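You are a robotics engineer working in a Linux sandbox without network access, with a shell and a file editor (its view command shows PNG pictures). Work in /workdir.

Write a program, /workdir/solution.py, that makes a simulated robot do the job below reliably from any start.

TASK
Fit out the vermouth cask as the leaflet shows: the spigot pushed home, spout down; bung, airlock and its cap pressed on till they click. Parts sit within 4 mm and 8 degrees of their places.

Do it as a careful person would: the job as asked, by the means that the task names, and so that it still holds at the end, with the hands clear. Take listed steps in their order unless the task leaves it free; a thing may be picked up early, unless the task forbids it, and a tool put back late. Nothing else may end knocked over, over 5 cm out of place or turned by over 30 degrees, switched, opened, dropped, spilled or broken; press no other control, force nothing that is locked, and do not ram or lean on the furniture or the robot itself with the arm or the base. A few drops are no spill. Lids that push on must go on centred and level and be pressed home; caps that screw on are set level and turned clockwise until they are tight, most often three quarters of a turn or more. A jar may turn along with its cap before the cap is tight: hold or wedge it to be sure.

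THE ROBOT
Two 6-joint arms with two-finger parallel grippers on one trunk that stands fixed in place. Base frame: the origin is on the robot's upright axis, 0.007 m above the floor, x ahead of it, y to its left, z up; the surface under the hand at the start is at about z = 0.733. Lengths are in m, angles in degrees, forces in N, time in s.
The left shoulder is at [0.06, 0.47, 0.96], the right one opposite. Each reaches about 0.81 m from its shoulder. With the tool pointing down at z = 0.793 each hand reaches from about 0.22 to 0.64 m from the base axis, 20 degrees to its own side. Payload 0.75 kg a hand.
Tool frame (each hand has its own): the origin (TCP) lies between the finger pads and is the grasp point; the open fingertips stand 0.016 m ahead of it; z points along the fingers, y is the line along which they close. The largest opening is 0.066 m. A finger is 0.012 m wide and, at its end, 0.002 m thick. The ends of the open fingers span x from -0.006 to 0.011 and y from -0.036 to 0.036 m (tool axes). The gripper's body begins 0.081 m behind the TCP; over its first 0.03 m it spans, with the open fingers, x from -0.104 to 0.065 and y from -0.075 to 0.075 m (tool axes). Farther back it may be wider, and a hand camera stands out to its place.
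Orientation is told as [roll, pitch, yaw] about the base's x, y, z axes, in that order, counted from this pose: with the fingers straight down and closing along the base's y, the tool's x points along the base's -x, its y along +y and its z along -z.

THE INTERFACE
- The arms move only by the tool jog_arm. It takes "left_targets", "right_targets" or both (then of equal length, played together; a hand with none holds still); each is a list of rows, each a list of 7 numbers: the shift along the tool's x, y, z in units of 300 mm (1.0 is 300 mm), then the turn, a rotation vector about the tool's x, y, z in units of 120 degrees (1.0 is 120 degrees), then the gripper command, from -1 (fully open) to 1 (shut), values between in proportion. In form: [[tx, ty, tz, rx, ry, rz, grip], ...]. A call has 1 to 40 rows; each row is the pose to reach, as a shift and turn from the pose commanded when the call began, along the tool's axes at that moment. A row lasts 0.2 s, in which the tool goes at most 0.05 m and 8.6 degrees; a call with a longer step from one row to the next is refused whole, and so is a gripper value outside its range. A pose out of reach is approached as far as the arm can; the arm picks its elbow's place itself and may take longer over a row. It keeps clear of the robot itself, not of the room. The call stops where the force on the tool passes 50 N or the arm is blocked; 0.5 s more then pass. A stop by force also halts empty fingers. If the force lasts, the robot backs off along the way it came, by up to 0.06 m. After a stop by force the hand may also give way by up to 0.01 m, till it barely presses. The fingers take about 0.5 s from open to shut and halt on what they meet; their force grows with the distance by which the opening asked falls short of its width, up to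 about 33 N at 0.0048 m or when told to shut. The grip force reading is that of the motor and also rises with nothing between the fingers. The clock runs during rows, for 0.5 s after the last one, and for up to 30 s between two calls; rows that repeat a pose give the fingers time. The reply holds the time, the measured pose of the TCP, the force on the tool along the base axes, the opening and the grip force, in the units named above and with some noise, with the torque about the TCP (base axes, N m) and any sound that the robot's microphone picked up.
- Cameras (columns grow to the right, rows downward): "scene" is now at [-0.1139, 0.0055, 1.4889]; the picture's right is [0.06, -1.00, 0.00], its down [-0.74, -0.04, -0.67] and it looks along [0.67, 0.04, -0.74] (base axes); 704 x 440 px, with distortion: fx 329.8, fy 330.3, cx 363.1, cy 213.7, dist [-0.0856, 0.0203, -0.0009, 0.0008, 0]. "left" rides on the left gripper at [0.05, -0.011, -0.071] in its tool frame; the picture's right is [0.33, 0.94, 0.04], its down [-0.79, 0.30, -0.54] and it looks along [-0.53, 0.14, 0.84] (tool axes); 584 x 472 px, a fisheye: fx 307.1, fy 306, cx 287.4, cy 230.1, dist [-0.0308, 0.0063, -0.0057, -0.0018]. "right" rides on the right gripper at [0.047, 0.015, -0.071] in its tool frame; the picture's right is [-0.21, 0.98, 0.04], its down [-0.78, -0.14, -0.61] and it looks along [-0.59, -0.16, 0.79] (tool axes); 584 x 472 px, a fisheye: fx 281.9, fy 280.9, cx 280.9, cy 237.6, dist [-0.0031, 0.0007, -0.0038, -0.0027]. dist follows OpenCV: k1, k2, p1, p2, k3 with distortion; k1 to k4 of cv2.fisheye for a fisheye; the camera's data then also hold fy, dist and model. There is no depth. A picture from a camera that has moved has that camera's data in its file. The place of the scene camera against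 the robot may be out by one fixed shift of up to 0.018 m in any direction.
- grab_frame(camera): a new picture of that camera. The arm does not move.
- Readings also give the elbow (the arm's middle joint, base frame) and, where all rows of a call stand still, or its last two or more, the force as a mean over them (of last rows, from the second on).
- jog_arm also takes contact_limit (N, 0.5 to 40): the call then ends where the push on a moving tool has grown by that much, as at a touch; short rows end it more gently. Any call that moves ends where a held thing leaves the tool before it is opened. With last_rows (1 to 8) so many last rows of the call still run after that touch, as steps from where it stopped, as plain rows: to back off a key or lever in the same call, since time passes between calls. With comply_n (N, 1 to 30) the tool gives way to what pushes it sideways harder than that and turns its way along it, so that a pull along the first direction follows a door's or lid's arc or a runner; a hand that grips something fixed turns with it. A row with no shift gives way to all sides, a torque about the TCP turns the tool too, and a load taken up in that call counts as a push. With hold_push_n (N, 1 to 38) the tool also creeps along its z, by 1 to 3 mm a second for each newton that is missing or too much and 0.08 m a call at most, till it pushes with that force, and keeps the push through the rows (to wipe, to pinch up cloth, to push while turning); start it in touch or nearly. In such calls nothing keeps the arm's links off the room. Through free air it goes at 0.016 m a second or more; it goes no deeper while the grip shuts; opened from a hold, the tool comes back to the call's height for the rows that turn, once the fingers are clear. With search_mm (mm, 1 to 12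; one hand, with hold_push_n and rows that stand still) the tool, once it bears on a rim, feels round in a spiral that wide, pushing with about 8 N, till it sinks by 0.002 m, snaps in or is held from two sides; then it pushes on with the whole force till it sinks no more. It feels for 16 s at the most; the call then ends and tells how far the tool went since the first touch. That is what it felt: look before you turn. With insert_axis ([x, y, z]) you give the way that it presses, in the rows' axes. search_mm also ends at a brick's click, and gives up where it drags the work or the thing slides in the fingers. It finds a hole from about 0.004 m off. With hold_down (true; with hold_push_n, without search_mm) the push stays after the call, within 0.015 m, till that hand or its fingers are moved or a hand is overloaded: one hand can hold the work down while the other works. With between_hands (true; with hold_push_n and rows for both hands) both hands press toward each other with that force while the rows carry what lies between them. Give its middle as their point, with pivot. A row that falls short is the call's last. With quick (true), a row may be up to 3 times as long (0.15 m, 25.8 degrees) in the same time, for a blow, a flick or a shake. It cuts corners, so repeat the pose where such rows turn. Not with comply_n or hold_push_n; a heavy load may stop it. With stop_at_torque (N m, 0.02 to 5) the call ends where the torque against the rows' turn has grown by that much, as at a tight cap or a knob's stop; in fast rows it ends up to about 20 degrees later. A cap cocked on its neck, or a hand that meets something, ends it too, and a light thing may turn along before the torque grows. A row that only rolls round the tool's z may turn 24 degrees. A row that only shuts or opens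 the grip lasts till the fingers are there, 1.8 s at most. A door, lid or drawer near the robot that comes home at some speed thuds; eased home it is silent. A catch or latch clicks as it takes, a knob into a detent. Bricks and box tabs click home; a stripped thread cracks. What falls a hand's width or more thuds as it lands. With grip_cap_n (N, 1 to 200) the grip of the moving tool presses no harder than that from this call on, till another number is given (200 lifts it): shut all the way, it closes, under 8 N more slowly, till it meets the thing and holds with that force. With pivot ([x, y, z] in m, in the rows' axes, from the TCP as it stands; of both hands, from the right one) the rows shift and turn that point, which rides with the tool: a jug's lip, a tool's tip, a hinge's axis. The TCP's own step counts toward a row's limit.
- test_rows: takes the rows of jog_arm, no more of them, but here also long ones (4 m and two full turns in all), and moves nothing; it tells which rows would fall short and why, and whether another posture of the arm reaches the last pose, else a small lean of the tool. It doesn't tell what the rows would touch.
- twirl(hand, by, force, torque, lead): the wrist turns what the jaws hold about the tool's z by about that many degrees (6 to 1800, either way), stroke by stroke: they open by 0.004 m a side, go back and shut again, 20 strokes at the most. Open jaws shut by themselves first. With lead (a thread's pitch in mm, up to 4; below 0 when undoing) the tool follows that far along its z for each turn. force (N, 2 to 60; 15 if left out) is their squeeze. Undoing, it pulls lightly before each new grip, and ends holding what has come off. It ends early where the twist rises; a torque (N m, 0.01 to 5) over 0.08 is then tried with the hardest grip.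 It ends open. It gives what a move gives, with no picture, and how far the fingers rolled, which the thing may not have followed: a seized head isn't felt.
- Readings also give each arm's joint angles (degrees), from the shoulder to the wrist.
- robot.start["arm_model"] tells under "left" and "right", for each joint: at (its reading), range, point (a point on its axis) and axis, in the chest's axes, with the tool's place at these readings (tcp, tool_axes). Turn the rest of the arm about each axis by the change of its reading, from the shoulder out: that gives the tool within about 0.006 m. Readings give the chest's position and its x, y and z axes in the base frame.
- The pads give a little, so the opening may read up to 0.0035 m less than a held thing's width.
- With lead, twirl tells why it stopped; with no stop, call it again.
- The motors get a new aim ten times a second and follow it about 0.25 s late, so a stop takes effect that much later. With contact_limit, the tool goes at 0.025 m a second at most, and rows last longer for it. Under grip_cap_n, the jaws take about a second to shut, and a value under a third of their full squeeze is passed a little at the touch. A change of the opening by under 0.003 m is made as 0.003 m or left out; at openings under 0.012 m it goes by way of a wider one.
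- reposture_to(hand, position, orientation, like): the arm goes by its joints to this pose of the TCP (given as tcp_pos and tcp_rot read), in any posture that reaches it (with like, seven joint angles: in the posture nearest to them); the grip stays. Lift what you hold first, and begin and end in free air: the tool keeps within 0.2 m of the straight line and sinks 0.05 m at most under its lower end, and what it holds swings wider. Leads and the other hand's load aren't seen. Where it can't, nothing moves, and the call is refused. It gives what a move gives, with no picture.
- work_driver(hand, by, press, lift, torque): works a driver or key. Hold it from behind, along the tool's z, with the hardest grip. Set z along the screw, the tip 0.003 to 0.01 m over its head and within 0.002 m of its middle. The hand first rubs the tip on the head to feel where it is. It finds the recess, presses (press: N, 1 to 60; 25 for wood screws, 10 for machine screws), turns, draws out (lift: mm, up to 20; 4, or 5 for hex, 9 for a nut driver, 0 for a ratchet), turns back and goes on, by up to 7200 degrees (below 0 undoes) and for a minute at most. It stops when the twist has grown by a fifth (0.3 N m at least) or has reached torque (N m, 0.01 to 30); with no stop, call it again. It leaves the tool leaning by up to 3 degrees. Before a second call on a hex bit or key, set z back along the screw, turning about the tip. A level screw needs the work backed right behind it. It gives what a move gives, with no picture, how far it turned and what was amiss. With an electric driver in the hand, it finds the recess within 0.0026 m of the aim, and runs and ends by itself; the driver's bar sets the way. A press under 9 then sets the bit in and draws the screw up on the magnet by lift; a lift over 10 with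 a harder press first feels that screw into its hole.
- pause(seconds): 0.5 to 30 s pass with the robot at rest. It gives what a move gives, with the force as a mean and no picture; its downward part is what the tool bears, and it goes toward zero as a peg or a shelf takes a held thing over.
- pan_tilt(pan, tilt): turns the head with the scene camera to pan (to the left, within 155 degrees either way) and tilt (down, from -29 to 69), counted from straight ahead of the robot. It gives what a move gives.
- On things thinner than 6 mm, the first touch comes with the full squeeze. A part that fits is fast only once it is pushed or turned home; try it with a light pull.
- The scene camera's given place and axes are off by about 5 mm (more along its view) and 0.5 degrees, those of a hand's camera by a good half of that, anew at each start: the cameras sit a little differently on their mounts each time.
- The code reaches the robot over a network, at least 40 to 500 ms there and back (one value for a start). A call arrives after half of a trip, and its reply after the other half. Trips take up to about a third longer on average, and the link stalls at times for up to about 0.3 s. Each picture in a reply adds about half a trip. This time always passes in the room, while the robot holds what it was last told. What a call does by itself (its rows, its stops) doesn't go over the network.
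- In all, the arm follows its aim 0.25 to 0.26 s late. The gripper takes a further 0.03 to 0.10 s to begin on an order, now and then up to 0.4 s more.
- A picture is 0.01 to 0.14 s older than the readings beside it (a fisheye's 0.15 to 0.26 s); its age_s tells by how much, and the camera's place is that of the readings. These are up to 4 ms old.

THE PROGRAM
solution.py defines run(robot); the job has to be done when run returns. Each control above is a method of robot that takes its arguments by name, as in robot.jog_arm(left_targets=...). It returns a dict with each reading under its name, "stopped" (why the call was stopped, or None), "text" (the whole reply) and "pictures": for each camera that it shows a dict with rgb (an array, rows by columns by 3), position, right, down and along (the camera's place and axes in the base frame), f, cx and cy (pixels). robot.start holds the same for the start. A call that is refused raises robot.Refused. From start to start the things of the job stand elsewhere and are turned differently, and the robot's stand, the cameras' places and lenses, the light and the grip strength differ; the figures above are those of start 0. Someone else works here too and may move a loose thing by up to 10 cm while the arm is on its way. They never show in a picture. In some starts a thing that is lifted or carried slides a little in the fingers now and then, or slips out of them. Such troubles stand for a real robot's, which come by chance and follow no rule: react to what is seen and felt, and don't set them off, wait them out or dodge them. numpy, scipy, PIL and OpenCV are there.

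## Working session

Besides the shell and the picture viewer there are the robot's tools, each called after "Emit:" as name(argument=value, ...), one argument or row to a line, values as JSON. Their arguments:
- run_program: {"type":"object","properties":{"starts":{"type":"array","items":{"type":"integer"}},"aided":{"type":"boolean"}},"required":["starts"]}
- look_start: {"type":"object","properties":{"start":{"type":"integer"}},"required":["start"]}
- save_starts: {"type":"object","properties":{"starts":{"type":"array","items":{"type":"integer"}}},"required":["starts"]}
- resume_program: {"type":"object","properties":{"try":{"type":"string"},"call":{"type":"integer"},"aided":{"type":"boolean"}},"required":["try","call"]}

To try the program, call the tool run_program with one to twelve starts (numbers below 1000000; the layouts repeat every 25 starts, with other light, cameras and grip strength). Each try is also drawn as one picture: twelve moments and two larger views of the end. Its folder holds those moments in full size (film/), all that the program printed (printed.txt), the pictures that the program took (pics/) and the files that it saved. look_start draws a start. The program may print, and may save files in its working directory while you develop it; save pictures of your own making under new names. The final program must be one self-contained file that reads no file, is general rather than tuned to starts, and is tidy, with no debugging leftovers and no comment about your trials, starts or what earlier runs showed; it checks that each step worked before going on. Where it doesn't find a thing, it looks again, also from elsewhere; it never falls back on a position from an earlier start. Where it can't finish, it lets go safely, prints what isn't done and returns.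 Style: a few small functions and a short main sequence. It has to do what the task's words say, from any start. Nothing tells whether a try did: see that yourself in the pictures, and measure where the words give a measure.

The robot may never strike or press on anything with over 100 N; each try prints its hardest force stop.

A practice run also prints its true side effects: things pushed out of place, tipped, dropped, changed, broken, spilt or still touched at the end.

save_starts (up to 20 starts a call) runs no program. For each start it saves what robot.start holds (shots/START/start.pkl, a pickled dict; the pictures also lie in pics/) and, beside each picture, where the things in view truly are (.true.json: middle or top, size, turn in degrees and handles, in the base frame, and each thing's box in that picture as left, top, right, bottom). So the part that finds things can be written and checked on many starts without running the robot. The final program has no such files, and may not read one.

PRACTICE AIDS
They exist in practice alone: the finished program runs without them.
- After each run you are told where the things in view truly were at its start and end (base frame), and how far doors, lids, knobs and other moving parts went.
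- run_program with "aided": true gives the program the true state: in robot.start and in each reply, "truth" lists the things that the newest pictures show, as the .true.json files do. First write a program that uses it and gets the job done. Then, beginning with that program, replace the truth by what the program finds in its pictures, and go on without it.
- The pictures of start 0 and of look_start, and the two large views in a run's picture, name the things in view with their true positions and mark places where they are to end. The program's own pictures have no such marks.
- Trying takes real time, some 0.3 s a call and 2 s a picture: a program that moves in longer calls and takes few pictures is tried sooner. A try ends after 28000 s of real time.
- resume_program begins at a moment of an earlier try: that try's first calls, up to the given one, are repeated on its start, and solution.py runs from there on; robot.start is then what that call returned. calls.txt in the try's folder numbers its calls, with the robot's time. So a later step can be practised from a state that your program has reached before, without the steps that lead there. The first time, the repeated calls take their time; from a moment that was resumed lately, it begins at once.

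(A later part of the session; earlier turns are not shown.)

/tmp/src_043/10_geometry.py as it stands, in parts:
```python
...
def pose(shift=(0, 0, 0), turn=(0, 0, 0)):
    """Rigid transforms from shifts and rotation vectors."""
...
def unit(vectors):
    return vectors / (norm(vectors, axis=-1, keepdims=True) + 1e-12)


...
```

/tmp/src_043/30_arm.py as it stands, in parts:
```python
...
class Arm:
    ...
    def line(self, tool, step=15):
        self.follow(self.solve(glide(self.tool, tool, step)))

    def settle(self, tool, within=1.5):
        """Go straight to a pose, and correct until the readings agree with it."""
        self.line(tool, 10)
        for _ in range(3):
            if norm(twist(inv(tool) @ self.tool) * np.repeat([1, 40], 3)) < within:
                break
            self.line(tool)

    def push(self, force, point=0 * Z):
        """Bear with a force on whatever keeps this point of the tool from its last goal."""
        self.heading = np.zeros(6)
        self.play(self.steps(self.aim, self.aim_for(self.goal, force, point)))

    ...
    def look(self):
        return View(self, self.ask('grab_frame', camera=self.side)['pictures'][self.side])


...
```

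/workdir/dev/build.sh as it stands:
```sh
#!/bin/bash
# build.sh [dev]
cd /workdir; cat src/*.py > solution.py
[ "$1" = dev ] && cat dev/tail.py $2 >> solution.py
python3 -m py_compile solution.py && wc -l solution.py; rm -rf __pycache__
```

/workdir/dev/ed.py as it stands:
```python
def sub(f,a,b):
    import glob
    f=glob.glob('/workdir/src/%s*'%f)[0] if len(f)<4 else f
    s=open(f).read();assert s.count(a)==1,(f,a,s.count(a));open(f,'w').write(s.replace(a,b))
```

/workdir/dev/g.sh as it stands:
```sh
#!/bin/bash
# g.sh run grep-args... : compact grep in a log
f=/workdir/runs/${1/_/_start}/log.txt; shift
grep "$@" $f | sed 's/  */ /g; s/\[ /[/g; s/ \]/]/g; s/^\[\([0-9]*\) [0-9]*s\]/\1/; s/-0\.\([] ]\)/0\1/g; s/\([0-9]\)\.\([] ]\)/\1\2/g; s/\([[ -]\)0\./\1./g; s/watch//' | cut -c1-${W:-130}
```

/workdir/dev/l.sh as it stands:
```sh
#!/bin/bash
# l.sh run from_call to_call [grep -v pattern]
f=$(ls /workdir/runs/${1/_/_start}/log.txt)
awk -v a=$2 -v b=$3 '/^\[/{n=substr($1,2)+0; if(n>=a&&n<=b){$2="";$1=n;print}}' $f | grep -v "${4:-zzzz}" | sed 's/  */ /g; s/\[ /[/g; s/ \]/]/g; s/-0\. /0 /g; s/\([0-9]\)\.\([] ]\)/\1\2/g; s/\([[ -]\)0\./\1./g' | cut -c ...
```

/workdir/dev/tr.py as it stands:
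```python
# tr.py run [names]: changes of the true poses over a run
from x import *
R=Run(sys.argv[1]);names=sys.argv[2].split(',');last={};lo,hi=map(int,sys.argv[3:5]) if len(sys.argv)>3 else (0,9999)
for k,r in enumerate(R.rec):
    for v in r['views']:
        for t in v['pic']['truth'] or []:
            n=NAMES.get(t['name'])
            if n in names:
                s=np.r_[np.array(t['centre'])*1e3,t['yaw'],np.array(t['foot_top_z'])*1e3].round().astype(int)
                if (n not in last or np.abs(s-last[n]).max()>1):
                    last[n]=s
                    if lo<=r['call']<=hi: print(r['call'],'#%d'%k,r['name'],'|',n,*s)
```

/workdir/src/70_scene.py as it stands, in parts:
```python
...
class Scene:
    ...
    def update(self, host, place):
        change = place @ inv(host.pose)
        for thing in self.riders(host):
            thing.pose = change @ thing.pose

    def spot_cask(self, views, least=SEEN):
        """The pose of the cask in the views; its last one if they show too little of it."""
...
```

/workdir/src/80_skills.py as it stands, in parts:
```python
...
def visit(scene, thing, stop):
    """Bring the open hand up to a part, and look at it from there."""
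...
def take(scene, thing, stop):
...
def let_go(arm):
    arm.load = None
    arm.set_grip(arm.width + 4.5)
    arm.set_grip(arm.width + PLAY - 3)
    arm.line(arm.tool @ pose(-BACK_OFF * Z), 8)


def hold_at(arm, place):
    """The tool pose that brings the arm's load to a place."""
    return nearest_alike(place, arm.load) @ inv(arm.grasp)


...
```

Emit:
run_program(
  starts=[711,523,700,701,702,703,705,706,707,710,712,717],
  aided=true,
)

```text
start 711: the program ran to its end; ended at 892 s after 433 calls; force stops 0; side effects: none; picture: runs/044_start711/film.png
truly, at the start (base frame, m): vermouth cask middle [0.394, 0.13, 0.833], turned -70.0 degrees; wooden spigot middle [0.411, 0.279, 0.75], turned -153.0 degrees; spigot handle middle [0.474, -0.044, 0.757], turned 176.0 degrees; copper drip cup middle [0.237, 0.408, 0.75], turned 155.0 degrees; airlock float middle [0.363, -0.057, 0.762], turned 43.0 degrees; bored bung middle [0.61, -0.171, 0.75], turned 125.0 degrees; airlock body middle [0.617, 0.165, 0.756], turned 126.0 degrees; airlock cap middle [0.406, -0.211, 0.75], turned -89.0 degrees; leaflet middle [0.524, 0.431, 0.873], turned -58.0 degrees; tap rest middle [0.311, 0.349, 0.757], turned -99.0 degrees
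truly, at the end (base frame, m): vermouth cask middle [0.374, 0.125, 0.833], turned -69.0 degrees; wooden spigot middle [0.311, 0.1, 0.806], turned -69.0 degrees; spigot handle middle [0.278, 0.087, 0.828], turned 113.0 degrees; copper drip cup middle [0.278, 0.087, 0.762], turned 10.0 degrees; airlock float middle [0.415, 0.141, 0.98], turned 59.0 degrees; bored bung middle [0.416, 0.141, 0.932], turned 118.0 degrees; airlock body middle [0.416, 0.141, 0.961], turned 92.0 degrees; airlock cap middle [0.416, 0.141, 1.0], turned -171.0 degrees; tap rest middle [0.311, 0.349, 0.757], turned -99.0 degrees; leaflet middle [0.524, 0.431, 0.873], turned -58.0 degrees
Looking again, because no clear way for the left arm
All parts are fitted.
airL ! casL airL _ casL cupL > spiL > spiL spiL hanR > bunR > airL > floL > capR > hanL | fitted 7 | real 1653 cpu 208

start 523: the program ran to its end; ended at 927 s after 437 calls; force stops 1, the hardest at 50 N; side effects: none; picture: runs/044_start523/film.png
truly, at the start (base frame, m): vermouth cask middle [0.462, 0.053, 0.838], turned -91.0 degrees; wooden spigot middle [0.566, 0.146, 0.764], turned 97.0 degrees; spigot handle middle [0.448, -0.117, 0.763], turned 94.0 degrees; copper drip cup middle [0.503, -0.073, 0.757], turned -63.0 degrees; airlock float middle [0.374, -0.32, 0.768], turned 31.0 degrees; bored bung middle [0.389, -0.173, 0.756], turned -1.0 degrees; airlock body middle [0.637, -0.082, 0.762], turned 133.0 degrees; airlock cap middle [0.33, 0.171, 0.756], turned 48.0 degrees; fittings block middle [0.526, -0.218, 0.754], turned -84.0 degrees; tap rest middle [0.523, 0.294, 0.763], turned -81.0 degrees; leaflet middle [0.723, 0.211, 0.871], turned -85.0 degrees
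truly, at the end (base frame, m): vermouth cask middle [0.454, 0.048, 0.838], turned -91.0 degrees; wooden spigot middle [0.388, 0.048, 0.811], turned -91.0 degrees; spigot handle middle [0.353, 0.049, 0.833], turned 89.0 degrees; copper drip cup middle [0.353, 0.049, 0.768], turned -111.0 degrees; airlock float middle [0.498, 0.048, 0.981], turned -15.0 degrees; bored bung middle [0.498, 0.047, 0.933], turned 130.0 degrees; airlock body middle [0.498, 0.047, 0.962], turned -121.0 degrees; airlock cap middle [0.498, 0.047, 0.999], turned 98.0 degrees; tap rest middle [0.523, 0.294, 0.763], turned -81.0 degrees
All parts are fitted.
casL spiL _ casL airR _ casL cupR > spiL > spiL spiL hanR > bunR > ! airR > floR > capL > hanL | fitted 7 | real 1565 cpu 176

start 700: the program ran to its end; ended at 990 s after 410 calls; force stops 0; side effects: none; picture: runs/044_start700/film.png
truly, at the start (base frame, m): vermouth cask middle [0.46, -0.038, 0.827], turned -94.0 degrees; wooden spigot middle [0.644, 0.284, 0.746], turned -44.0 degrees; spigot handle middle [0.407, 0.121, 0.752], turned -90.0 degrees; copper drip cup middle [0.357, 0.243, 0.746], turned 59.0 degrees; airlock float middle [0.561, -0.212, 0.758], turned -90.0 degrees; bored bung middle [0.272, -0.377, 0.746], turned -157.0 degrees; airlock body middle [0.307, -0.155, 0.752], turned 87.0 degrees; airlock cap middle [0.28, -0.238, 0.746], turned 161.0 degrees; fittings block middle [0.46, -0.346, 0.744], turned -83.0 degrees
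truly, at the end (base frame, m): vermouth cask middle [0.46, -0.04, 0.827], turned -94.0 degrees; wooden spigot middle [0.394, -0.035, 0.801], turned -94.0 degrees; spigot handle middle [0.36, -0.033, 0.822], turned 86.0 degrees; copper drip cup middle [0.36, -0.032, 0.757], turned 10.0 degrees; airlock float middle [0.502, -0.042, 0.969], turned -109.0 degrees; bored bung middle [0.504, -0.043, 0.922], turned 96.0 degrees; airlock body middle [0.504, -0.043, 0.951], turned -101.0 degrees; airlock cap middle [0.504, -0.043, 0.988], turned 72.0 degrees; fittings block middle [0.46, -0.346, 0.744], turned -83.0 degrees
Looking again, because the handle is not where it should be
All parts are fitted.
cupL > spiL > spiL spiR hanL ! hanL _ hanL > hanR bunR > airR > floR > capR > hanR | fitted 7 | real 1654 cpu 177

start 701: the program ran to its end; ended at 672 s after 293 calls; force stops 0; side effects: none; picture: runs/044_start701/film.png
truly, at the start (base frame, m): vermouth cask middle [0.392, 0.012, 0.834], turned -103.0 degrees; wooden spigot middle [0.401, 0.299, 0.754], turned -97.0 degrees; spigot handle middle [0.342, 0.23, 0.761], turned 36.0 degrees; copper drip cup middle [0.218, -0.342, 0.754], turned -88.0 degrees; airlock float middle [0.239, -0.222, 0.766], turned 152.0 degrees; bored bung middle [0.237, -0.063, 0.754], turned 136.0 degrees; airlock body middle [0.514, -0.171, 0.76], turned -89.0 degrees; airlock cap middle [0.502, 0.188, 0.754], turned 28.0 degrees; fittings block middle [0.406, -0.249, 0.78], turned -88.0 degrees; tap rest middle [0.437, 0.236, 0.761], turned -99.0 degrees; leaflet middle [0.657, 0.129, 0.87], turned -100.0 degrees
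truly, at the end (base frame, m): vermouth cask middle [0.393, 0.011, 0.834], turned -102.0 degrees; wooden spigot middle [0.328, 0.025, 0.808], turned -102.0 degrees; spigot handle middle [0.295, 0.032, 0.829], turned -102.0 degrees; copper drip cup middle [0.297, 0.033, 0.766], turned 46.0 degrees; airlock float middle [0.435, 0.003, 0.975], turned 54.0 degrees; bored bung middle [0.435, 0.002, 0.928], turned 45.0 degrees; airlock body middle [0.435, 0.002, 0.957], turned -93.0 degrees; airlock cap middle [0.435, 0.002, 0.993], turned 65.0 degrees; fittings block middle [0.406, -0.249, 0.78], turned -88.0 degrees; tap rest middle [0.437, 0.236, 0.761], turned -99.0 degrees
All parts are fitted.
cupR > spiL > spiL hanL > bunR > airR > floR > capL > hanL | fitted 7 | real 1333 cpu 134

start 702: the program ran to its end; ended at 588 s after 290 calls; force stops 0; side effects: none; picture: runs/044_start702/film.png
truly, at the start (base frame, m): 
truly, at the end (base frame, m): 
All parts are fitted.
cupR > spiL > spiL hanR > bunL > airR > floR > capL > hanL | fitted 7 | real 1221 cpu 132

start 703: the program ran to its end; ended at 789 s after 379 calls; force stops 0; side effects: none; picture: runs/044_start703/film.png
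truly, at the start (base frame, m): vermouth cask middle [0.459, 0.181, 0.828], turned -109.0 degrees; wooden spigot middle [0.432, 0.374, 0.746], turned 56.0 degrees; spigot handle middle [0.256, -0.026, 0.753], turned 122.0 degrees; copper drip cup middle [0.605, 0.344, 0.746], turned -3.0 degrees; airlock float middle [0.366, 0.026, 0.758], turned 120.0 degrees; bored bung middle [0.447, -0.264, 0.746], turned 168.0 degrees; airlock body middle [0.48, 0.03, 0.752], turned 131.0 degrees; airlock cap middle [0.347, -0.155, 0.746], turned 153.0 degrees; tap rest middle [0.525, 0.323, 0.753], turned -100.0 degrees; fittings block middle [0.496, -0.154, 0.744], turned -65.0 degrees; leaflet middle [0.728, 0.265, 0.861], turned -101.0 degrees
truly, at the end (base frame, m): vermouth cask middle [0.459, 0.181, 0.828], turned -109.0 degrees; wooden spigot middle [0.397, 0.203, 0.801], turned -109.0 degrees; spigot handle middle [0.364, 0.215, 0.823], turned 71.0 degrees; copper drip cup middle [0.365, 0.214, 0.758], turned -9.0 degrees; airlock float middle [0.501, 0.166, 0.971], turned 157.0 degrees; bored bung middle [0.501, 0.167, 0.924], turned 43.0 degrees; airlock body middle [0.501, 0.167, 0.952], turned -162.0 degrees; airlock cap middle [0.501, 0.167, 0.99], turned -134.0 degrees; tap rest middle [0.525, 0.323, 0.753], turned -100.0 degrees
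Looking again, because the spigot is not where it should be
All parts are fitted.
cupL > spiL ! spiL > hanL > bunR _ bunL > airR > floL > capL > hanL | fitted 7 | real 1467 cpu 185

start 705: the program ran to its end; ended at 853 s after 366 calls; force stops 0; side effects: none; picture: runs/044_start705/film.png
truly, at the start (base frame, m): vermouth cask middle [0.341, 0.093, 0.843], turned -81.0 degrees; wooden spigot middle [0.39, 0.254, 0.762], turned 19.0 degrees; spigot handle middle [0.557, -0.067, 0.769], turned 95.0 degrees; copper drip cup middle [0.235, 0.371, 0.762], turned 175.0 degrees; airlock float middle [0.299, -0.025, 0.774], turned -168.0 degrees; bored bung middle [0.445, -0.213, 0.762], turned -86.0 degrees; airlock body middle [0.227, -0.156, 0.768], turned 104.0 degrees; airlock cap middle [0.374, -0.153, 0.762], turned 26.0 degrees; fittings block middle [0.483, -0.092, 0.76], turned -81.0 degrees; tap rest middle [0.385, 0.371, 0.769], turned -56.0 degrees; leaflet middle [0.553, 0.363, 0.878], turned -81.0 degrees
truly, at the end (base frame, m): vermouth cask middle [0.341, 0.093, 0.843], turned -81.0 degrees; wooden spigot middle [0.276, 0.082, 0.817], turned -81.0 degrees; spigot handle middle [0.242, 0.077, 0.838], turned 99.0 degrees; copper drip cup middle [0.244, 0.077, 0.774], turned 21.0 degrees; airlock float middle [0.385, 0.101, 0.984], turned 102.0 degrees; bored bung middle [0.384, 0.099, 0.937], turned -130.0 degrees; airlock body middle [0.384, 0.099, 0.966], turned -132.0 degrees; airlock cap middle [0.384, 0.099, 1.003], turned 54.0 degrees; tap rest middle [0.385, 0.371, 0.769], turned -56.0 degrees; leaflet middle [0.553, 0.363, 0.878], turned -81.0 degrees
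Looking again, because the spigot is not where it should be
All parts are fitted.
cupL > spiL ! spiL > spiL hanR > bunR > airR > floL > capL > hanL | fitted 7 | real 1518 cpu 166

start 706: the program ran to its end; ended at 607 s after 283 calls; force stops 0; side effects: none; picture: runs/044_start706/film.png
truly, at the start (base frame, m): vermouth cask middle [0.379, 0.101, 0.836], turned -87.0 degrees; wooden spigot middle [0.453, 0.378, 0.746], turned 73.0 degrees; spigot handle middle [0.271, -0.229, 0.754], turned 108.0 degrees; copper drip cup middle [0.327, -0.047, 0.746], turned 138.0 degrees; airlock float middle [0.569, -0.174, 0.759], turned -72.0 degrees; bored bung middle [0.535, -0.108, 0.746], turned -137.0 degrees; airlock body middle [0.427, -0.255, 0.757], turned -127.0 degrees; airlock cap middle [0.315, 0.241, 0.746], turned 0.0 degrees; fittings block middle [0.441, -0.144, 0.744], turned -85.0 degrees
truly, at the end (base frame, m): vermouth cask middle [0.379, 0.101, 0.836], turned -87.0 degrees; wooden spigot middle [0.306, 0.098, 0.807], turned -87.0 degrees; spigot handle middle [0.267, 0.096, 0.83], turned -87.0 degrees; copper drip cup middle [0.268, 0.096, 0.759], turned 154.0 degrees; airlock float middle [0.428, 0.104, 0.993], turned -76.0 degrees; bored bung middle [0.427, 0.104, 0.941], turned -88.0 degrees; airlock body middle [0.427, 0.104, 0.973], turned -119.0 degrees; airlock cap middle [0.427, 0.104, 1.014], turned 44.0 degrees; tap rest middle [0.366, 0.382, 0.754], turned -69.0 degrees
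All parts are fitted.
cupL > spiL > spiL hanR > bunR > airR > floR > capL > hanL | fitted 7 | real 1230 cpu 135

start 707: the program ran to its end; ended at 628 s after 291 calls; force stops 0; side effects: none; picture: runs/044_start707/film.png
truly, at the start (base frame, m): vermouth cask middle [0.347, 0.111, 0.834], turned -98.0 degrees; wooden spigot middle [0.296, 0.351, 0.744], turned 82.0 degrees; spigot handle middle [0.38, -0.244, 0.751], turned 113.0 degrees; copper drip cup middle [0.253, 0.36, 0.744], turned -138.0 degrees; airlock float middle [0.344, -0.281, 0.757], turned 62.0 degrees; bored bung middle [0.227, -0.215, 0.744], turned -169.0 degrees; airlock body middle [0.42, -0.023, 0.75], turned -42.0 degrees; airlock cap middle [0.321, -0.148, 0.744], turned 80.0 degrees; fittings block middle [0.456, -0.173, 0.742], turned -91.0 degrees
truly, at the end (base frame, m): vermouth cask middle [0.346, 0.11, 0.834], turned -98.0 degrees; wooden spigot middle [0.273, 0.121, 0.805], turned -98.0 degrees; spigot handle middle [0.236, 0.127, 0.829], turned -98.0 degrees; copper drip cup middle [0.236, 0.126, 0.757], turned 71.0 degrees; airlock float middle [0.394, 0.102, 0.992], turned 32.0 degrees; bored bung middle [0.394, 0.103, 0.94], turned 93.0 degrees; airlock body middle [0.394, 0.103, 0.972], turned -151.0 degrees; airlock cap middle [0.394, 0.103, 1.013], turned 49.0 degrees; tap rest middle [0.446, 0.333, 0.752], turned -57.0 degrees
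All parts are fitted.
cupL > spiL > spiL hanR > bunR > airR > floR > capL > hanL | fitted 7 | real 1301 cpu 133

start 710: the program ran to its end; ended at 795 s after 355 calls; force stops 0; side effects: none; picture: runs/044_start710/film.png
truly, at the start (base frame, m): vermouth cask middle [0.492, 0.091, 0.84], turned -89.0 degrees; wooden spigot middle [0.488, 0.354, 0.755], turned -88.0 degrees; spigot handle middle [0.31, -0.222, 0.762], turned -18.0 degrees; copper drip cup middle [0.506, 0.265, 0.755], turned -20.0 degrees; airlock float middle [0.418, -0.108, 0.767], turned -38.0 degrees; bored bung middle [0.334, -0.121, 0.755], turned 137.0 degrees; airlock body middle [0.249, -0.212, 0.761], turned 66.0 degrees; airlock cap middle [0.657, -0.175, 0.755], turned -177.0 degrees; fittings block middle [0.541, -0.211, 0.753], turned -79.0 degrees
truly, at the end (base frame, m): vermouth cask middle [0.491, 0.091, 0.84], turned -89.0 degrees; wooden spigot middle [0.422, 0.09, 0.813], turned -89.0 degrees; spigot handle middle [0.385, 0.09, 0.835], turned 91.0 degrees; copper drip cup middle [0.386, 0.09, 0.767], turned 76.0 degrees; airlock float middle [0.538, 0.091, 0.991], turned -17.0 degrees; bored bung middle [0.538, 0.092, 0.941], turned 163.0 degrees; airlock body middle [0.538, 0.092, 0.971], turned -107.0 degrees; airlock cap middle [0.538, 0.092, 1.011], turned -138.0 degrees
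All parts are fitted.
cupL > spiL > spiL hanR > bunL > bunL airR > floL > capR _ capL > hanL | fitted 7 | real 1474 cpu 147

start 712: the program ran to its end; ended at 578 s after 293 calls; force stops 0; side effects: none; picture: runs/044_start712/film.png
truly, at the start (base frame, m): vermouth cask middle [0.381, 0.04, 0.837], turned -79.0 degrees; wooden spigot middle [0.441, 0.287, 0.751], turned 53.0 degrees; spigot handle middle [0.274, -0.223, 0.758], turned 65.0 degrees; copper drip cup middle [0.286, 0.324, 0.751], turned -38.0 degrees; airlock float middle [0.349, -0.216, 0.764], turned -45.0 degrees; bored bung middle [0.54, -0.1, 0.751], turned 3.0 degrees; airlock body middle [0.333, -0.091, 0.757], turned -179.0 degrees; airlock cap middle [0.528, -0.331, 0.751], turned -108.0 degrees; tap rest middle [0.489, 0.225, 0.759], turned -92.0 degrees; leaflet middle [0.654, 0.221, 0.863], turned -92.0 degrees; fittings block middle [0.476, -0.225, 0.749], turned -112.0 degrees
truly, at the end (base frame, m): vermouth cask middle [0.381, 0.04, 0.837], turned -79.0 degrees; wooden spigot middle [0.313, 0.027, 0.81], turned -79.0 degrees; spigot handle middle [0.276, 0.02, 0.832], turned -77.0 degrees; copper drip cup middle [0.278, 0.02, 0.764], turned -142.0 degrees; airlock float middle [0.427, 0.049, 0.989], turned 23.0 degrees; bored bung middle [0.427, 0.048, 0.939], turned 0.0 degrees; airlock body middle [0.427, 0.048, 0.969], turned -133.0 degrees; airlock cap middle [0.427, 0.048, 1.009], turned -141.0 degrees; fittings block middle [0.476, -0.225, 0.749], turned -112.0 degrees; tap rest middle [0.489, 0.225, 0.759], turned -92.0 degrees
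All parts are fitted.
cupL > spiL > spiL hanR > bunR > airR > floR > capR > hanR | fitted 7 | real 1242 cpu 135

start 717: the program ran to its end; ended at 672 s after 346 calls; force stops 1, the hardest at 50 N; side effects: none; picture: runs/044_start717/film.png
truly, at the start (base frame, m): vermouth cask middle [0.411, 0.058, 0.851], turned -79.0 degrees; wooden spigot middle [0.568, 0.239, 0.759], turned -48.0 degrees; spigot handle middle [0.435, -0.205, 0.767], turned 51.0 degrees; copper drip cup middle [0.303, 0.215, 0.76], turned 32.0 degrees; airlock float middle [0.395, -0.293, 0.773], turned -138.0 degrees; bored bung middle [0.349, -0.213, 0.76], turned 68.0 degrees; airlock body middle [0.315, -0.083, 0.766], turned 45.0 degrees; airlock cap middle [0.493, -0.067, 0.76], turned 30.0 degrees; tap rest middle [0.411, 0.27, 0.768], turned -108.0 degrees
truly, at the end (base frame, m): vermouth cask middle [0.411, 0.058, 0.851], turned -79.0 degrees; wooden spigot middle [0.337, 0.043, 0.821], turned -79.0 degrees; spigot handle middle [0.298, 0.035, 0.845], turned 101.0 degrees; copper drip cup middle [0.302, 0.036, 0.773], turned -135.0 degrees; airlock float middle [0.461, 0.068, 1.012], turned -53.0 degrees; bored bung middle [0.46, 0.067, 0.958], turned 163.0 degrees; airlock body middle [0.46, 0.067, 0.991], turned 131.0 degrees; airlock cap middle [0.46, 0.067, 1.033], turned 10.0 degrees; tap rest middle [0.411, 0.27, 0.768], turned -108.0 degrees
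All parts are fitted.
cupL > spiL > spiR spiL hanR > bunR > ! bunL airL > floR > capR > hanL | fitted 7 | real 1363 cpu 144
```

```bash
cd /workdir; ls runs/044_start702 runs/044_start702/film; cd dev; python tr.py 044_702 cask,cup,spigot,handle,bung,airlock,float,cap | awk '{a[$5]=$0} END{for(k in a)print a[k]}'; ./l.sh 044_711 55 200 "cask \[\|settle\|width" | head -40; python tr.py 044_711 cask
```

```text
runs/044_start702:
calls.txt
film
film.png
log.txt
pics
plays.pkl
printed.txt
rec.pkl
solution.py
w

runs/044_start702/film:
00_0s.png
01_23s.png
02_51s.png
03_74s.png
04_103s.png
05_158s.png
06_199s.png
07_249s.png
08_312s.png
09_390s.png
10_481s.png
11_588s.png
60 #0 None | bung 282 -85 752 -120 739 765
60 #0 None | spigot 311 445 752 105 738 766
60 #0 None | cap 291 294 752 -121 739 765
60 #0 None | cask 364 101 835 -80 739 930
60 #0 None | cup 315 -185 752 76 739 765
60 #0 None | airlock 519 -258 758 -5 739 776
60 #0 None | handle 511 -102 759 180 739 778
60 #0 None | float 648 -169 764 75 739 789
61 survey#0
61 VISIT#2 airlock left cost 4.1 tilt 22 h 51 w 37.3 at [597 185 755] q [-27 65 35 -14 63 33]
65 SETBACK no clear way for the left arm ['visit', 'travel', 'move', 'route'] [53.0, 66.0]
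118 survey#3
118 STOCK#4 missing []
118 VISIT#5 cask left cost .4 tilt 0 h 188 w 37.5 at [434 142 737] q [-45 29 73 0 78 26]
125 watch#6 cask table [.8, .8] [.5 .3 .1 0 .1 .1]
138 VISIT#7 airlock left cost 3.3 tilt 13 h 37 w 37.3 at [596 186 756] q [-31 65 33 4 70 -158]
144 watch#8 airlock table [.58, .58] [.2 -.9 -.6 -.8 -.6 -0]
148 SET_DOWN#9 airlock left cost .9 tilt 12 h 37 w 37.3 at [418 340 756] q [-25 25 111 7 56 -16]
153 watch#10 airlock hand [.35, .39] [-.4 -.1 .5 0 -.3 .1]
161 watch#11 airlock table [.46, .44] [-.6 1.3 1 .5 .4 .1]
161 VISIT#12 cask left cost .4 tilt 0 h 188 w 37.5 at [411 139 737] q [-42 32 68 0 80 29]
165 watch#13 cask table [.81, .81] [.2 .2 0 0 0 .1]
178 VISIT#14 cup left cost 1.1 tilt 10 h 18 w 50.1 at [236 405 736] q [-16 3 148 -7 38 -24]
183 watch#15 cup table [.77, .77] [.3 -1.4 1.9 .4 0 0]
187 INSERT#16 cup left cost 1.2 tilt 10 h 18 w 50.1 at [277 87 749] q [-66 35 92 11 58 58]
191 watch#17 cup hand [.67, .69] [0 .7 0 0 .1 -0] misfit [.5 .3 21.1 0 -.3 .3]
193 watch#18 cup hand [.74, .76] [-.1 .5 .1 0 .8 .3] misfit [1.5 .2 12.9 .7 -.1 .2]
196 watch#19 cup hand [.77, .72] [-.1 -.3 -.3 -.2 -.2 -.1] misfit [-1.7 .9 1.4 -.3 -.3 .5]
61 #0 None | cask 394 130 833 -70 737 930
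144 #8 airlock | cask 371 126 833 -69 737 930
183 #15 cup | cask 374 125 833 -69 737 930
```

View /workdir/runs/044_start702/film.png

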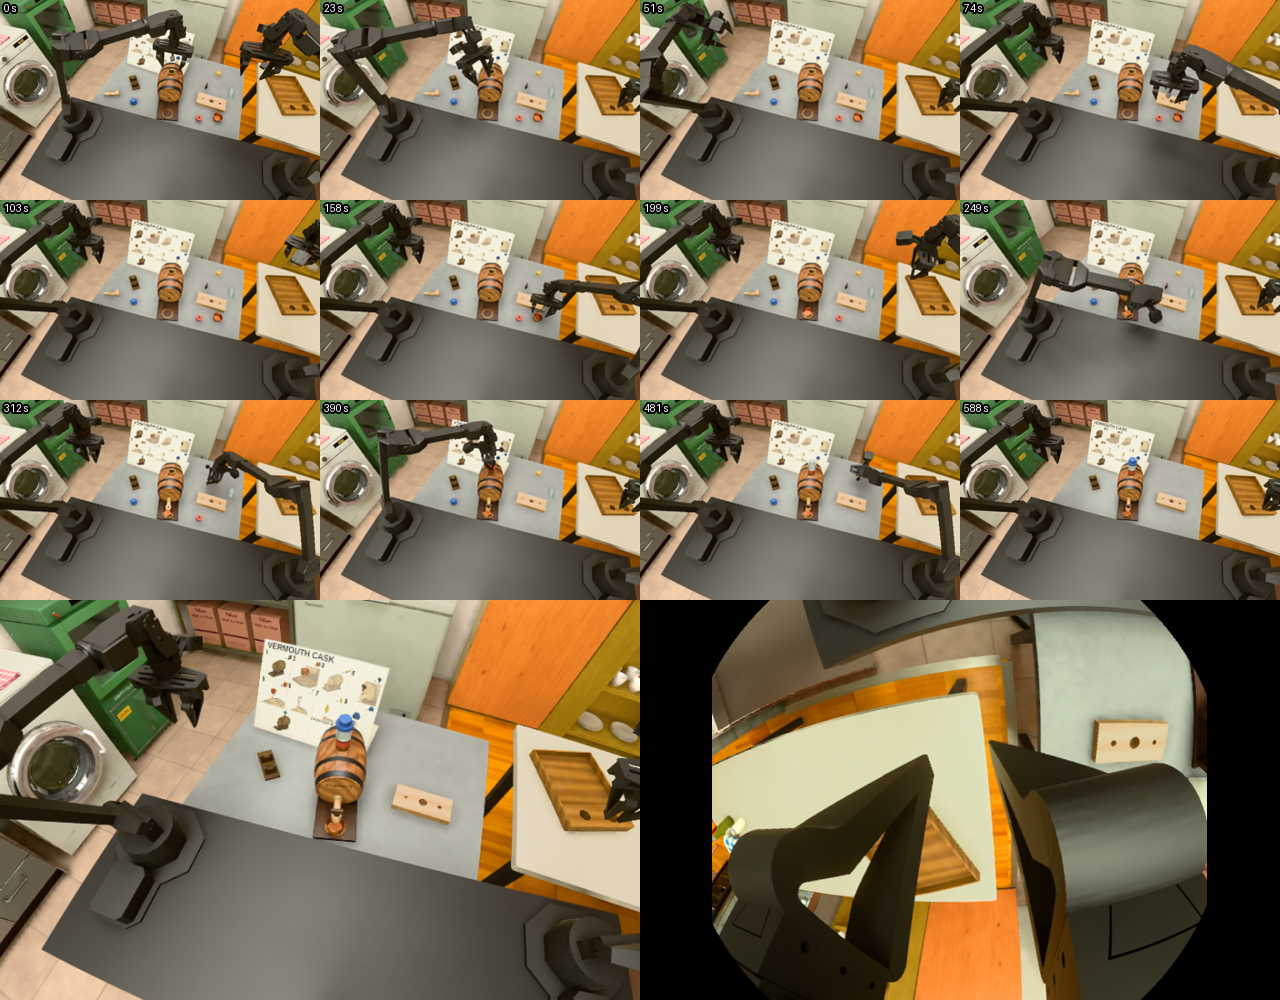

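```bash
cd /workdir/dev; ./l.sh 044_711 118 192 ; echo; ./l.sh 044_523 60 165 "watch"; python tr.py 044_523 cask
```

```text
118 survey#3
118 cask [.81] [.1 0 .1 0 -.1 -0]
118 STOCK#4 missing []
118 VISIT#5 cask left cost .4 tilt 0 h 188 w 37.5 at [434 142 737] q [-45 29 73 0 78 26]
125 cask [.8] [.4 .4 .1 0 .1 .1]
125 watch#6 cask table [.8, .8] [.5 .3 .1 0 .1 .1]
127 settle 1 [1 0 -.3 -.2 .1 .1] F [2.7 -1.3 5.9]
128 width 37.2
134 settle 4 [5.8 12.1 .5 -.7 .3 -1] F [7.1 4.8 -10.7]
138 cask [.82] [-7.6 -1.9 .5 -.2 .7 -0]
138 VISIT#7 airlock left cost 3.3 tilt 13 h 37 w 37.3 at [596 186 756] q [-31 65 33 4 70 -158]
144 cask [.59] [.2 0 -.1 0 0 .1]
144 watch#8 airlock table [.58, .58] [.2 -.9 -.6 -.8 -.6 -0]
146 settle 1 [.2 .2 1 0 .2 .1] F [-27.1 16.4 3.7]
147 width 35.6
148 SET_DOWN#9 airlock left cost .9 tilt 12 h 37 w 37.3 at [418 340 756] q [-25 25 111 7 56 -16]
153 watch#10 airlock hand [.35, .39] [-.4 -.1 .5 0 -.3 .1]
156 settle 3 [-1 .3 -.3 -.1 -.1 -.1] F [6.6 -2.4 .1]
161 watch#11 airlock table [.46, .44] [-.6 1.3 1 .5 .4 .1]
161 VISIT#12 cask left cost .4 tilt 0 h 188 w 37.5 at [411 139 737] q [-42 32 68 0 80 29]
165 cask [.81] [.1 .2 0 0 .1 .1]
165 watch#13 cask table [.81, .81] [.2 .2 0 0 0 .1]
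167 settle 1 [-.6 -.8 .1 .2 .1 .1] F [1.6 -1.8 5.8]
168 width 37.2
174 settle 4 [-4.6 -14.7 -5.2 1.2 -.2 1] F [-27.2 16 4.7]
178 cask [.81] [-1 8.6 -5.1 .2 -1.2 2]
178 VISIT#14 cup left cost 1.1 tilt 10 h 18 w 50.1 at [236 405 736] q [-16 3 148 -7 38 -24]
183 cask [.0] [0 0 0 0 0 -0]
183 watch#15 cup table [.77, .77] [.3 -1.4 1.9 .4 0 0]
185 settle 1 [.1 .2 -.2 .1 -.1 -0] F [3.8 0 7.4]
186 width 48.4
187 INSERT#16 cup left cost 1.2 tilt 10 h 18 w 50.1 at [277 87 749] q [-66 35 92 11 58 58]
191 cask [.57] [-.3 -1.9 -.2 0 0 -.4]
191 watch#17 cup hand [.67, .69] [0 .7 0 0 .1 -0] misfit [.5 .3 21.1 0 -.3 .3]

60 survey#0
60 cask [.8] [-.1 -.1 0 0 0 -0]
60 STOCK#1 cask [463 52 838] z1.00; leaflet [704 210 872] z1.00; table [500 0 720] z1.00; block [527 -218 755] z-1.00; rest [523 294 764] z1.00; cup [503 -73 756] z1.00; 
60 VISIT#2 cask left cost .7 tilt 20 h 183 w 36.5 at [507 52 745] q [-40 40 55 -16 73 -126]
67 cask [.86] [-.1 .1 0 .1 0 .1]
70 settle 2 [-.7 .2 -.6 -.1 -.2 -0] F [-22.3 19.1 -5.3]
71 width 36.1
77 settle 4 [-5.8 -6.6 -1.9 .5 -.3 -1] F [26.8 -17.2 2.3]
81 cask [.86] [-1.6 0 .2 -.2 .1 0]
81 VISIT#4 spigot left cost 4.7 tilt 36 h 55 w 18.2 at [612 151 755] q [-22 51 66 -41 57 -7]
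86 cask [.67] [.6 -.9 .2 0 .1 .4]
90 settle 3 [-1.1 -.4 .4 .2 -.3 -.1] F [9.8 -3 -4.2]
91 width 16.6
92 SET_DOWN#6 spigot left cost 4.0 tilt 36 h 55 w 18.2 at [416 350 755] q [1 20 127 -48 52 39]
97 settle 1 [0 1.3 .7 -.1 .1 -0] F [-10.3 .5 6.6]
102 VISIT#9 cask left cost .6 tilt 20 h 183 w 36.5 at [482 59 745] q [-45 29 73 -15 64 -129]
108 cask [.87] [0 -.3 0 -.1 0 -.1]
110 settle 1 [-.1 .7 -.1 -.1 0 -.1] F [3.5 -2.1 5.8]
111 width 36.1
118 settle 4 [-5.2 -6.5 -1 .4 0 -.8] F [15.6 -10.9 -4.5]
122 cask [.85] [-1.6 .2 .9 0 .1 -.3]
122 VISIT#11 airlock right cost 5.0 tilt 31 h 50 w 36.3 at [660 -105 762] q [37 64 36 -11 50 94]
130 cask [.0] [0 0 0 0 0 -0]
135 settle 4 [.5 -2 .2 .2 .3 -0] F [-21.6 -15.7 4.7]
136 width 35.2
137 SET_DOWN#13 airlock right cost 1.6 tilt 11 h 50 w 36.3 at [375 -209 763] q [50 19 117 -15 40 73]
142 settle 1 [.1 0 -.2 0 .1 -.1] F [3.4 3 6]
147 VISIT#16 cask left cost .9 tilt 20 h 183 w 36.5 at [422 58 745] q [-38 47 41 -16 79 -126]
155 cask [.86] [-.1 .6 -.2 0 0 -0]
157 settle 1 [-.2 -.5 -1.1 -.1 0 -.1] F [2.2 -1.4 5.8]
158 width 36.1
165 settle 4 [4.5 5.6 1.8 -.7 .2 .5] F [-26.5 18.2 -3.7]
60 #0 None | cask 462 53 838 -91 744 931
86 #5 spigot | cask 438 59 838 -90 744 931
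130 #12 airlock | cask 378 59 838 -90 744 931
177 #19 cup | cask 454 48 838 -91 744 931
```

```bash
cd /workdir/dev; ./g.sh 044_717 -A22 "INSERT.* bung" | grep -v " cask "; echo; ./g.sh 044_717 -A16 "VISIT.* bung left" | grep -v " cask "; echo;  ./g.sh 044_523 -A20 "INSERT.* bung" | grep -v " cask "; echo; ./g.sh 044_710 -A38 "INSERT.* bung" | grep -v " cask "
```

```text
189 INSERT#37 bung right cost 3.2 tilt 40 h 24 w 36.5 at [459 66 945] q [57 39 51 -13 52 -160]
193 #38 bung hand [.52, .58] [.4 .9 .4 -.1 .1 0] misfit [.6 .1 23.7 .3 -.4 .1]
195 #39 bung hand [.54, .55] [-.2 .4 -.1 -.1 0 0] misfit [.3 -.8 18.7 -.1 .1 -.1]
196 settle 1 [.6 0 -.5 -.2 .3 0] F [9.9 16 1.7]
198 #40 bung hand [.6, .6] [.3 -.1 .2 .1 -1.6 .6] misfit [.2 -.2 1.7 .5 -1.7 .4]
200 push 6 F [4 7.4 5.3] [.1 -.1 2.1 -.1 .1 .1] w 35.3
201 push 12 F [7.6 11.8 14.1] [.5 .2 1.5 -.2 0 -.2] w 35.3
202 push 18 F [3.9 5.8 16.9] [.6 .4 1.3 -.1 0 -.1] w 35.3
203 push 24 F [11 17.4 24.2] [.9 .5 .8 -.1 -.1 -.2] w 35.3
204 push 30 F [4 6 24.5] [2.1 1.6 -2.1 .4 -.5 -.2] w 35.3
205 push 36 F [13.5 21.8 35.8] [3.4 1.8 -4 .2 -.9 .3] w 35.3
206 push 42 F [9.6 15.7 38.1] [3.5 1.8 -4.1 .2 -1 .3] w 35.3
207 TEXT jog_arm ['stopped in row 2 (right hand): the force on the tool passed its limit at 50 N (the readings are from after the 
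208 SETBACK stopped in row 2 (right hand): the force on the tool passed its limit at 50 N (the readings are from after the stop); 
212 #41 bung seat [.67, .69, .64] [-2.8 -1.2 3.3 .1 .8 .5] misfit [.1 .2 .1 0 -.1 -.4]
212 VISIT#42 bung left cost 1.9 tilt 30 h 24 w 36.5 at [459 66 944] q [-51 25 77 19 54 141]
222 #43 bung seat [.65, .67, .62] [.2 .1 0 0 .1 0] misfit [.3 .3 0 0 0 -.4]
225 settle 1 [.6 -1.1 .6 0 -.1 .1] F [3 -3.8 6.9]

212 VISIT#42 bung left cost 1.9 tilt 30 h 24 w 36.5 at [459 66 944] q [-51 25 77 19 54 141]
222 #43 bung seat [.65, .67, .62] [.2 .1 0 0 .1 0] misfit [.3 .3 0 0 0 -.4]
225 settle 1 [.6 -1.1 .6 0 -.1 .1] F [3 -3.8 6.9]
227 push 6 F [8.5 -11.2 10.9] w 18.8
228 push 12 F [12 -15.1 16.7] w 18.8
229 push 18 F [12 -13.2 21.2] w 18.8
230 push 24 F [12.2 -14.3 26] w 18.8
231 TEXT jog_arm ['heard: snap']
231 push 30 F [10.6 -10.2 26.4] w 19.8
232 push 0 F [-1.7 3.5 -2.2] w 18.8
236 #44 bung seat [.69, .67, .65] [-.2 -.3 0 0 0 -.2] misfit [.1 .1 0 0 0 .4]
236 VISIT#45 airlock left cost 1.8 tilt 12 h 41 w 40.8 at [288 -109 766] q [-63 55 49 -8 66 76]
241 #46 airlock table [.51, .51] [0 -.7 -.1 .1 -.2 0]
246 settle 4 [.7 -.4 .3 .3 .1 -.1] F [-1.7 2.8 -4.8]

310 INSERT#53 bung right cost 3.5 tilt 40 h 22 w 32.5 at [498 46 921] q [47 42 51 11 48 163]
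315 #54 bung hand [.62, .63] [.3 .2 .3 .1 .2 .1] misfit [1.9 -.3 20.4 -.4 -.5 .3]
317 #55 bung hand [.62, .64] [.1 -.2 .2 .1 .3 .1] misfit [.8 -.1 13 .1 .2 0]
321 settle 4 [-2.2 -.1 1 0 -.2 .1] F [-21.4 -22.6 -4.7]
323 #56 bung hand [.61, .64] [-.5 .1 .4 .1 .2 .1] misfit [-.9 0 4.3 .3 .2 -.2]
325 push 6 F [6.9 7.8 8] [-1 0 2 0 .3 0] w 30.8
326 push 12 F [7.5 7 11.8] [-.5 -.1 1.9 0 .2 -.1] w 30.8
327 push 18 F [14.6 15 19.7] [0 -.1 2 -.1 .1 0] w 30.8
328 push 24 F [21.1 22.2 26.2] [.3 -.1 1.9 -.1 .2 0] w 30.8
329 push 30 F [17.4 18.3 29.4] [.5 .1 1.8 0 .2 0] w 30.8
330 TEXT jog_arm ['heard: snap', 'stopped in row 3 (right hand): the force on the tool passed its limit at 50 N (the readings are 
331 SETBACK stopped in row 3 (right hand): the force on the tool passed its limit at 50 N (the readings are from after the stop); 
335 #57 bung seat [.64, .65, .64] [-1.2 -.3 -1 .5 -.2 .1] misfit [-.1 -.1 0 0 -.1 0]
335 VISIT#58 airlock right cost 1.4 tilt 21 h 50 w 36.3 at [374 -208 762] q [56 22 115 -31 46 88]
340 #59 airlock table [.62, .61] [-.3 0 .3 .1 -.1 0]
342 settle 1 [0 1.1 0 -.3 0 -.2] F [1.8 4.3 6.2]

176 INSERT#33 bung left cost 2.1 tilt 30 h 23 w 34.3 at [533 96 928] q [-34 32 64 -14 58 -150]
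179 #34 bung hand [.53, .56] [.1 -.7 -.1 -.1 0 0] misfit [.9 -1.4 25.3 -.4 .1 -.4]
181 #35 bung hand [.52, .54] [.3 0 0 -.1 0 0] misfit [.1 1.1 17.1 -.1 0 .3]
182 settle 1 [-1 .4 .9 -.1 .1 .1] F [14.3 -9.5 3.1]
184 #36 bung hand [.55, .55] [0 0 -.1 -.1 0 0] misfit [-.4 .3 2.5 -.1 -.2 0]
186 push 6 F [1.5 -1.1 4.5] [-.3 .7 1.7 -.1 -.2 0] w 32.8
187 push 12 F [4.5 -3.5 10.9] [-.5 .8 1.3 -.2 -.1 .1] w 32.8
188 push 18 F [11.9 -7.1 19.2] [-.3 .7 1.3 -.1 -.2 0] w 32.8
189 push 24 F [13.5 -8.5 21.7] [-1.7 1.4 -2.4 0 .1 -.1] w 32.8
190 push 30 F [8.6 -5.9 23.9] [-1.9 1.6 -2.6 .1 .2 .1] w 32.8
191 push 36 F [16.8 -11.2 32.3] [-1.9 1.5 -2.8 -.1 .3 .2] w 32.4
192 push 42 F [14.8 -9.7 36.1] [-2.2 1.8 -3.1 -.3 .5 -.4] w 32.4
193 push 0 F [-7.4 5.9 -4.6] [-2.3 1.3 -.6 .2 .3 .2] w 32.4
197 #37 bung seat [.66, .69, .63] [2.1 -1.4 .7 -.2 -.3 -.1] misfit [-.2 -.1 .1 0 -.1 .1]
197 VISIT#38 bung left cost 2.3 tilt 30 h 23 w 34.3 at [533 97 929] q [-34 32 68 -15 53 -149]
201 #39 bung seat [.69, .71, .65] [0 -.2 0 0 0 -.5] misfit [-.2 -.3 .1 0 -.1 -.4]
206 settle 3 [-.1 .6 .2 0 .4 .1] F [17.4 -12.2 -.2]
208 push 6 F [11.5 -7.2 10.8] w 18.3
209 push 12 F [8.2 -5.7 12.9] w 18.3
210 push 18 F [6.5 -4.3 17.3] w 18.3
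211 TEXT jog_arm ['heard: snap']
211 push 24 F [16.4 -11 25.7] w 18.3
212 push 0 F [-7.2 4.7 -2.4] w 18.3
216 #40 bung seat [.72, .73, .69] [.1 .5 0 0 0 -.1] misfit [-.1 .1 0 -.1 0 -.5]
216 VISIT#41 airlock right cost 1.2 tilt 8 h 52 w 38.3 at [258 -179 761] q [49 13 128 11 42 -28]
223 #42 airlock table [.46, .45] [.9 .5 -.2 1.1 -2.7 0]
225 settle 1 [-.9 .7 .5 0 0 -.1] F [3.2 2.6 6.1]
226 width 36.7
227 INSERT#43 airlock right cost 3.8 tilt 90 h 52 w 38.3 at [533 97 938] q [46 46 66 144 26 33]
232 #44 airlock hand [.67, .67] [-.8 1.5 .4 -.4 0 1.1] misfit [.1 .3 31.1 .3 -1.3 -.4]
```

```bash
cd /workdir/dev; python - <<'E'
from ed import sub
sub('80','''        visit(scene, cask, start)
        take(scene, cask, start)
        end.arm.line(pose(2 * Z) @ end.arm.tool)
        end.arm.line(hold_at(end.arm, pose(2 * Z) @ end.place), 3)
        end.arm.settle(hold_at(end.arm, end.place))
        let_go(end.arm)
        scene.update(cask, scene.spot_cask([end.arm.look()]))
''','''        arm, way = start.arm, unit((place - cask.pose)[:3, 3])
        visit(scene, cask, start)
        take(scene, cask, start)
        arm.line(pose(2 * Z) @ arm.tool)
        arm.line(hold_at(arm, pose(2 * Z) @ end.place), 3)
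        for force in range(2, 9):
            if (end.place - cask.pose)[:3, 3] @ way > 3:
                arm.push(force * way)
        arm.settle(hold_at(arm, end.place))
        let_go(arm)
        scene.update(cask, scene.spot_cask([arm.look()]))
''')
E
./build.sh dev
```

```text
1603 solution.py
```

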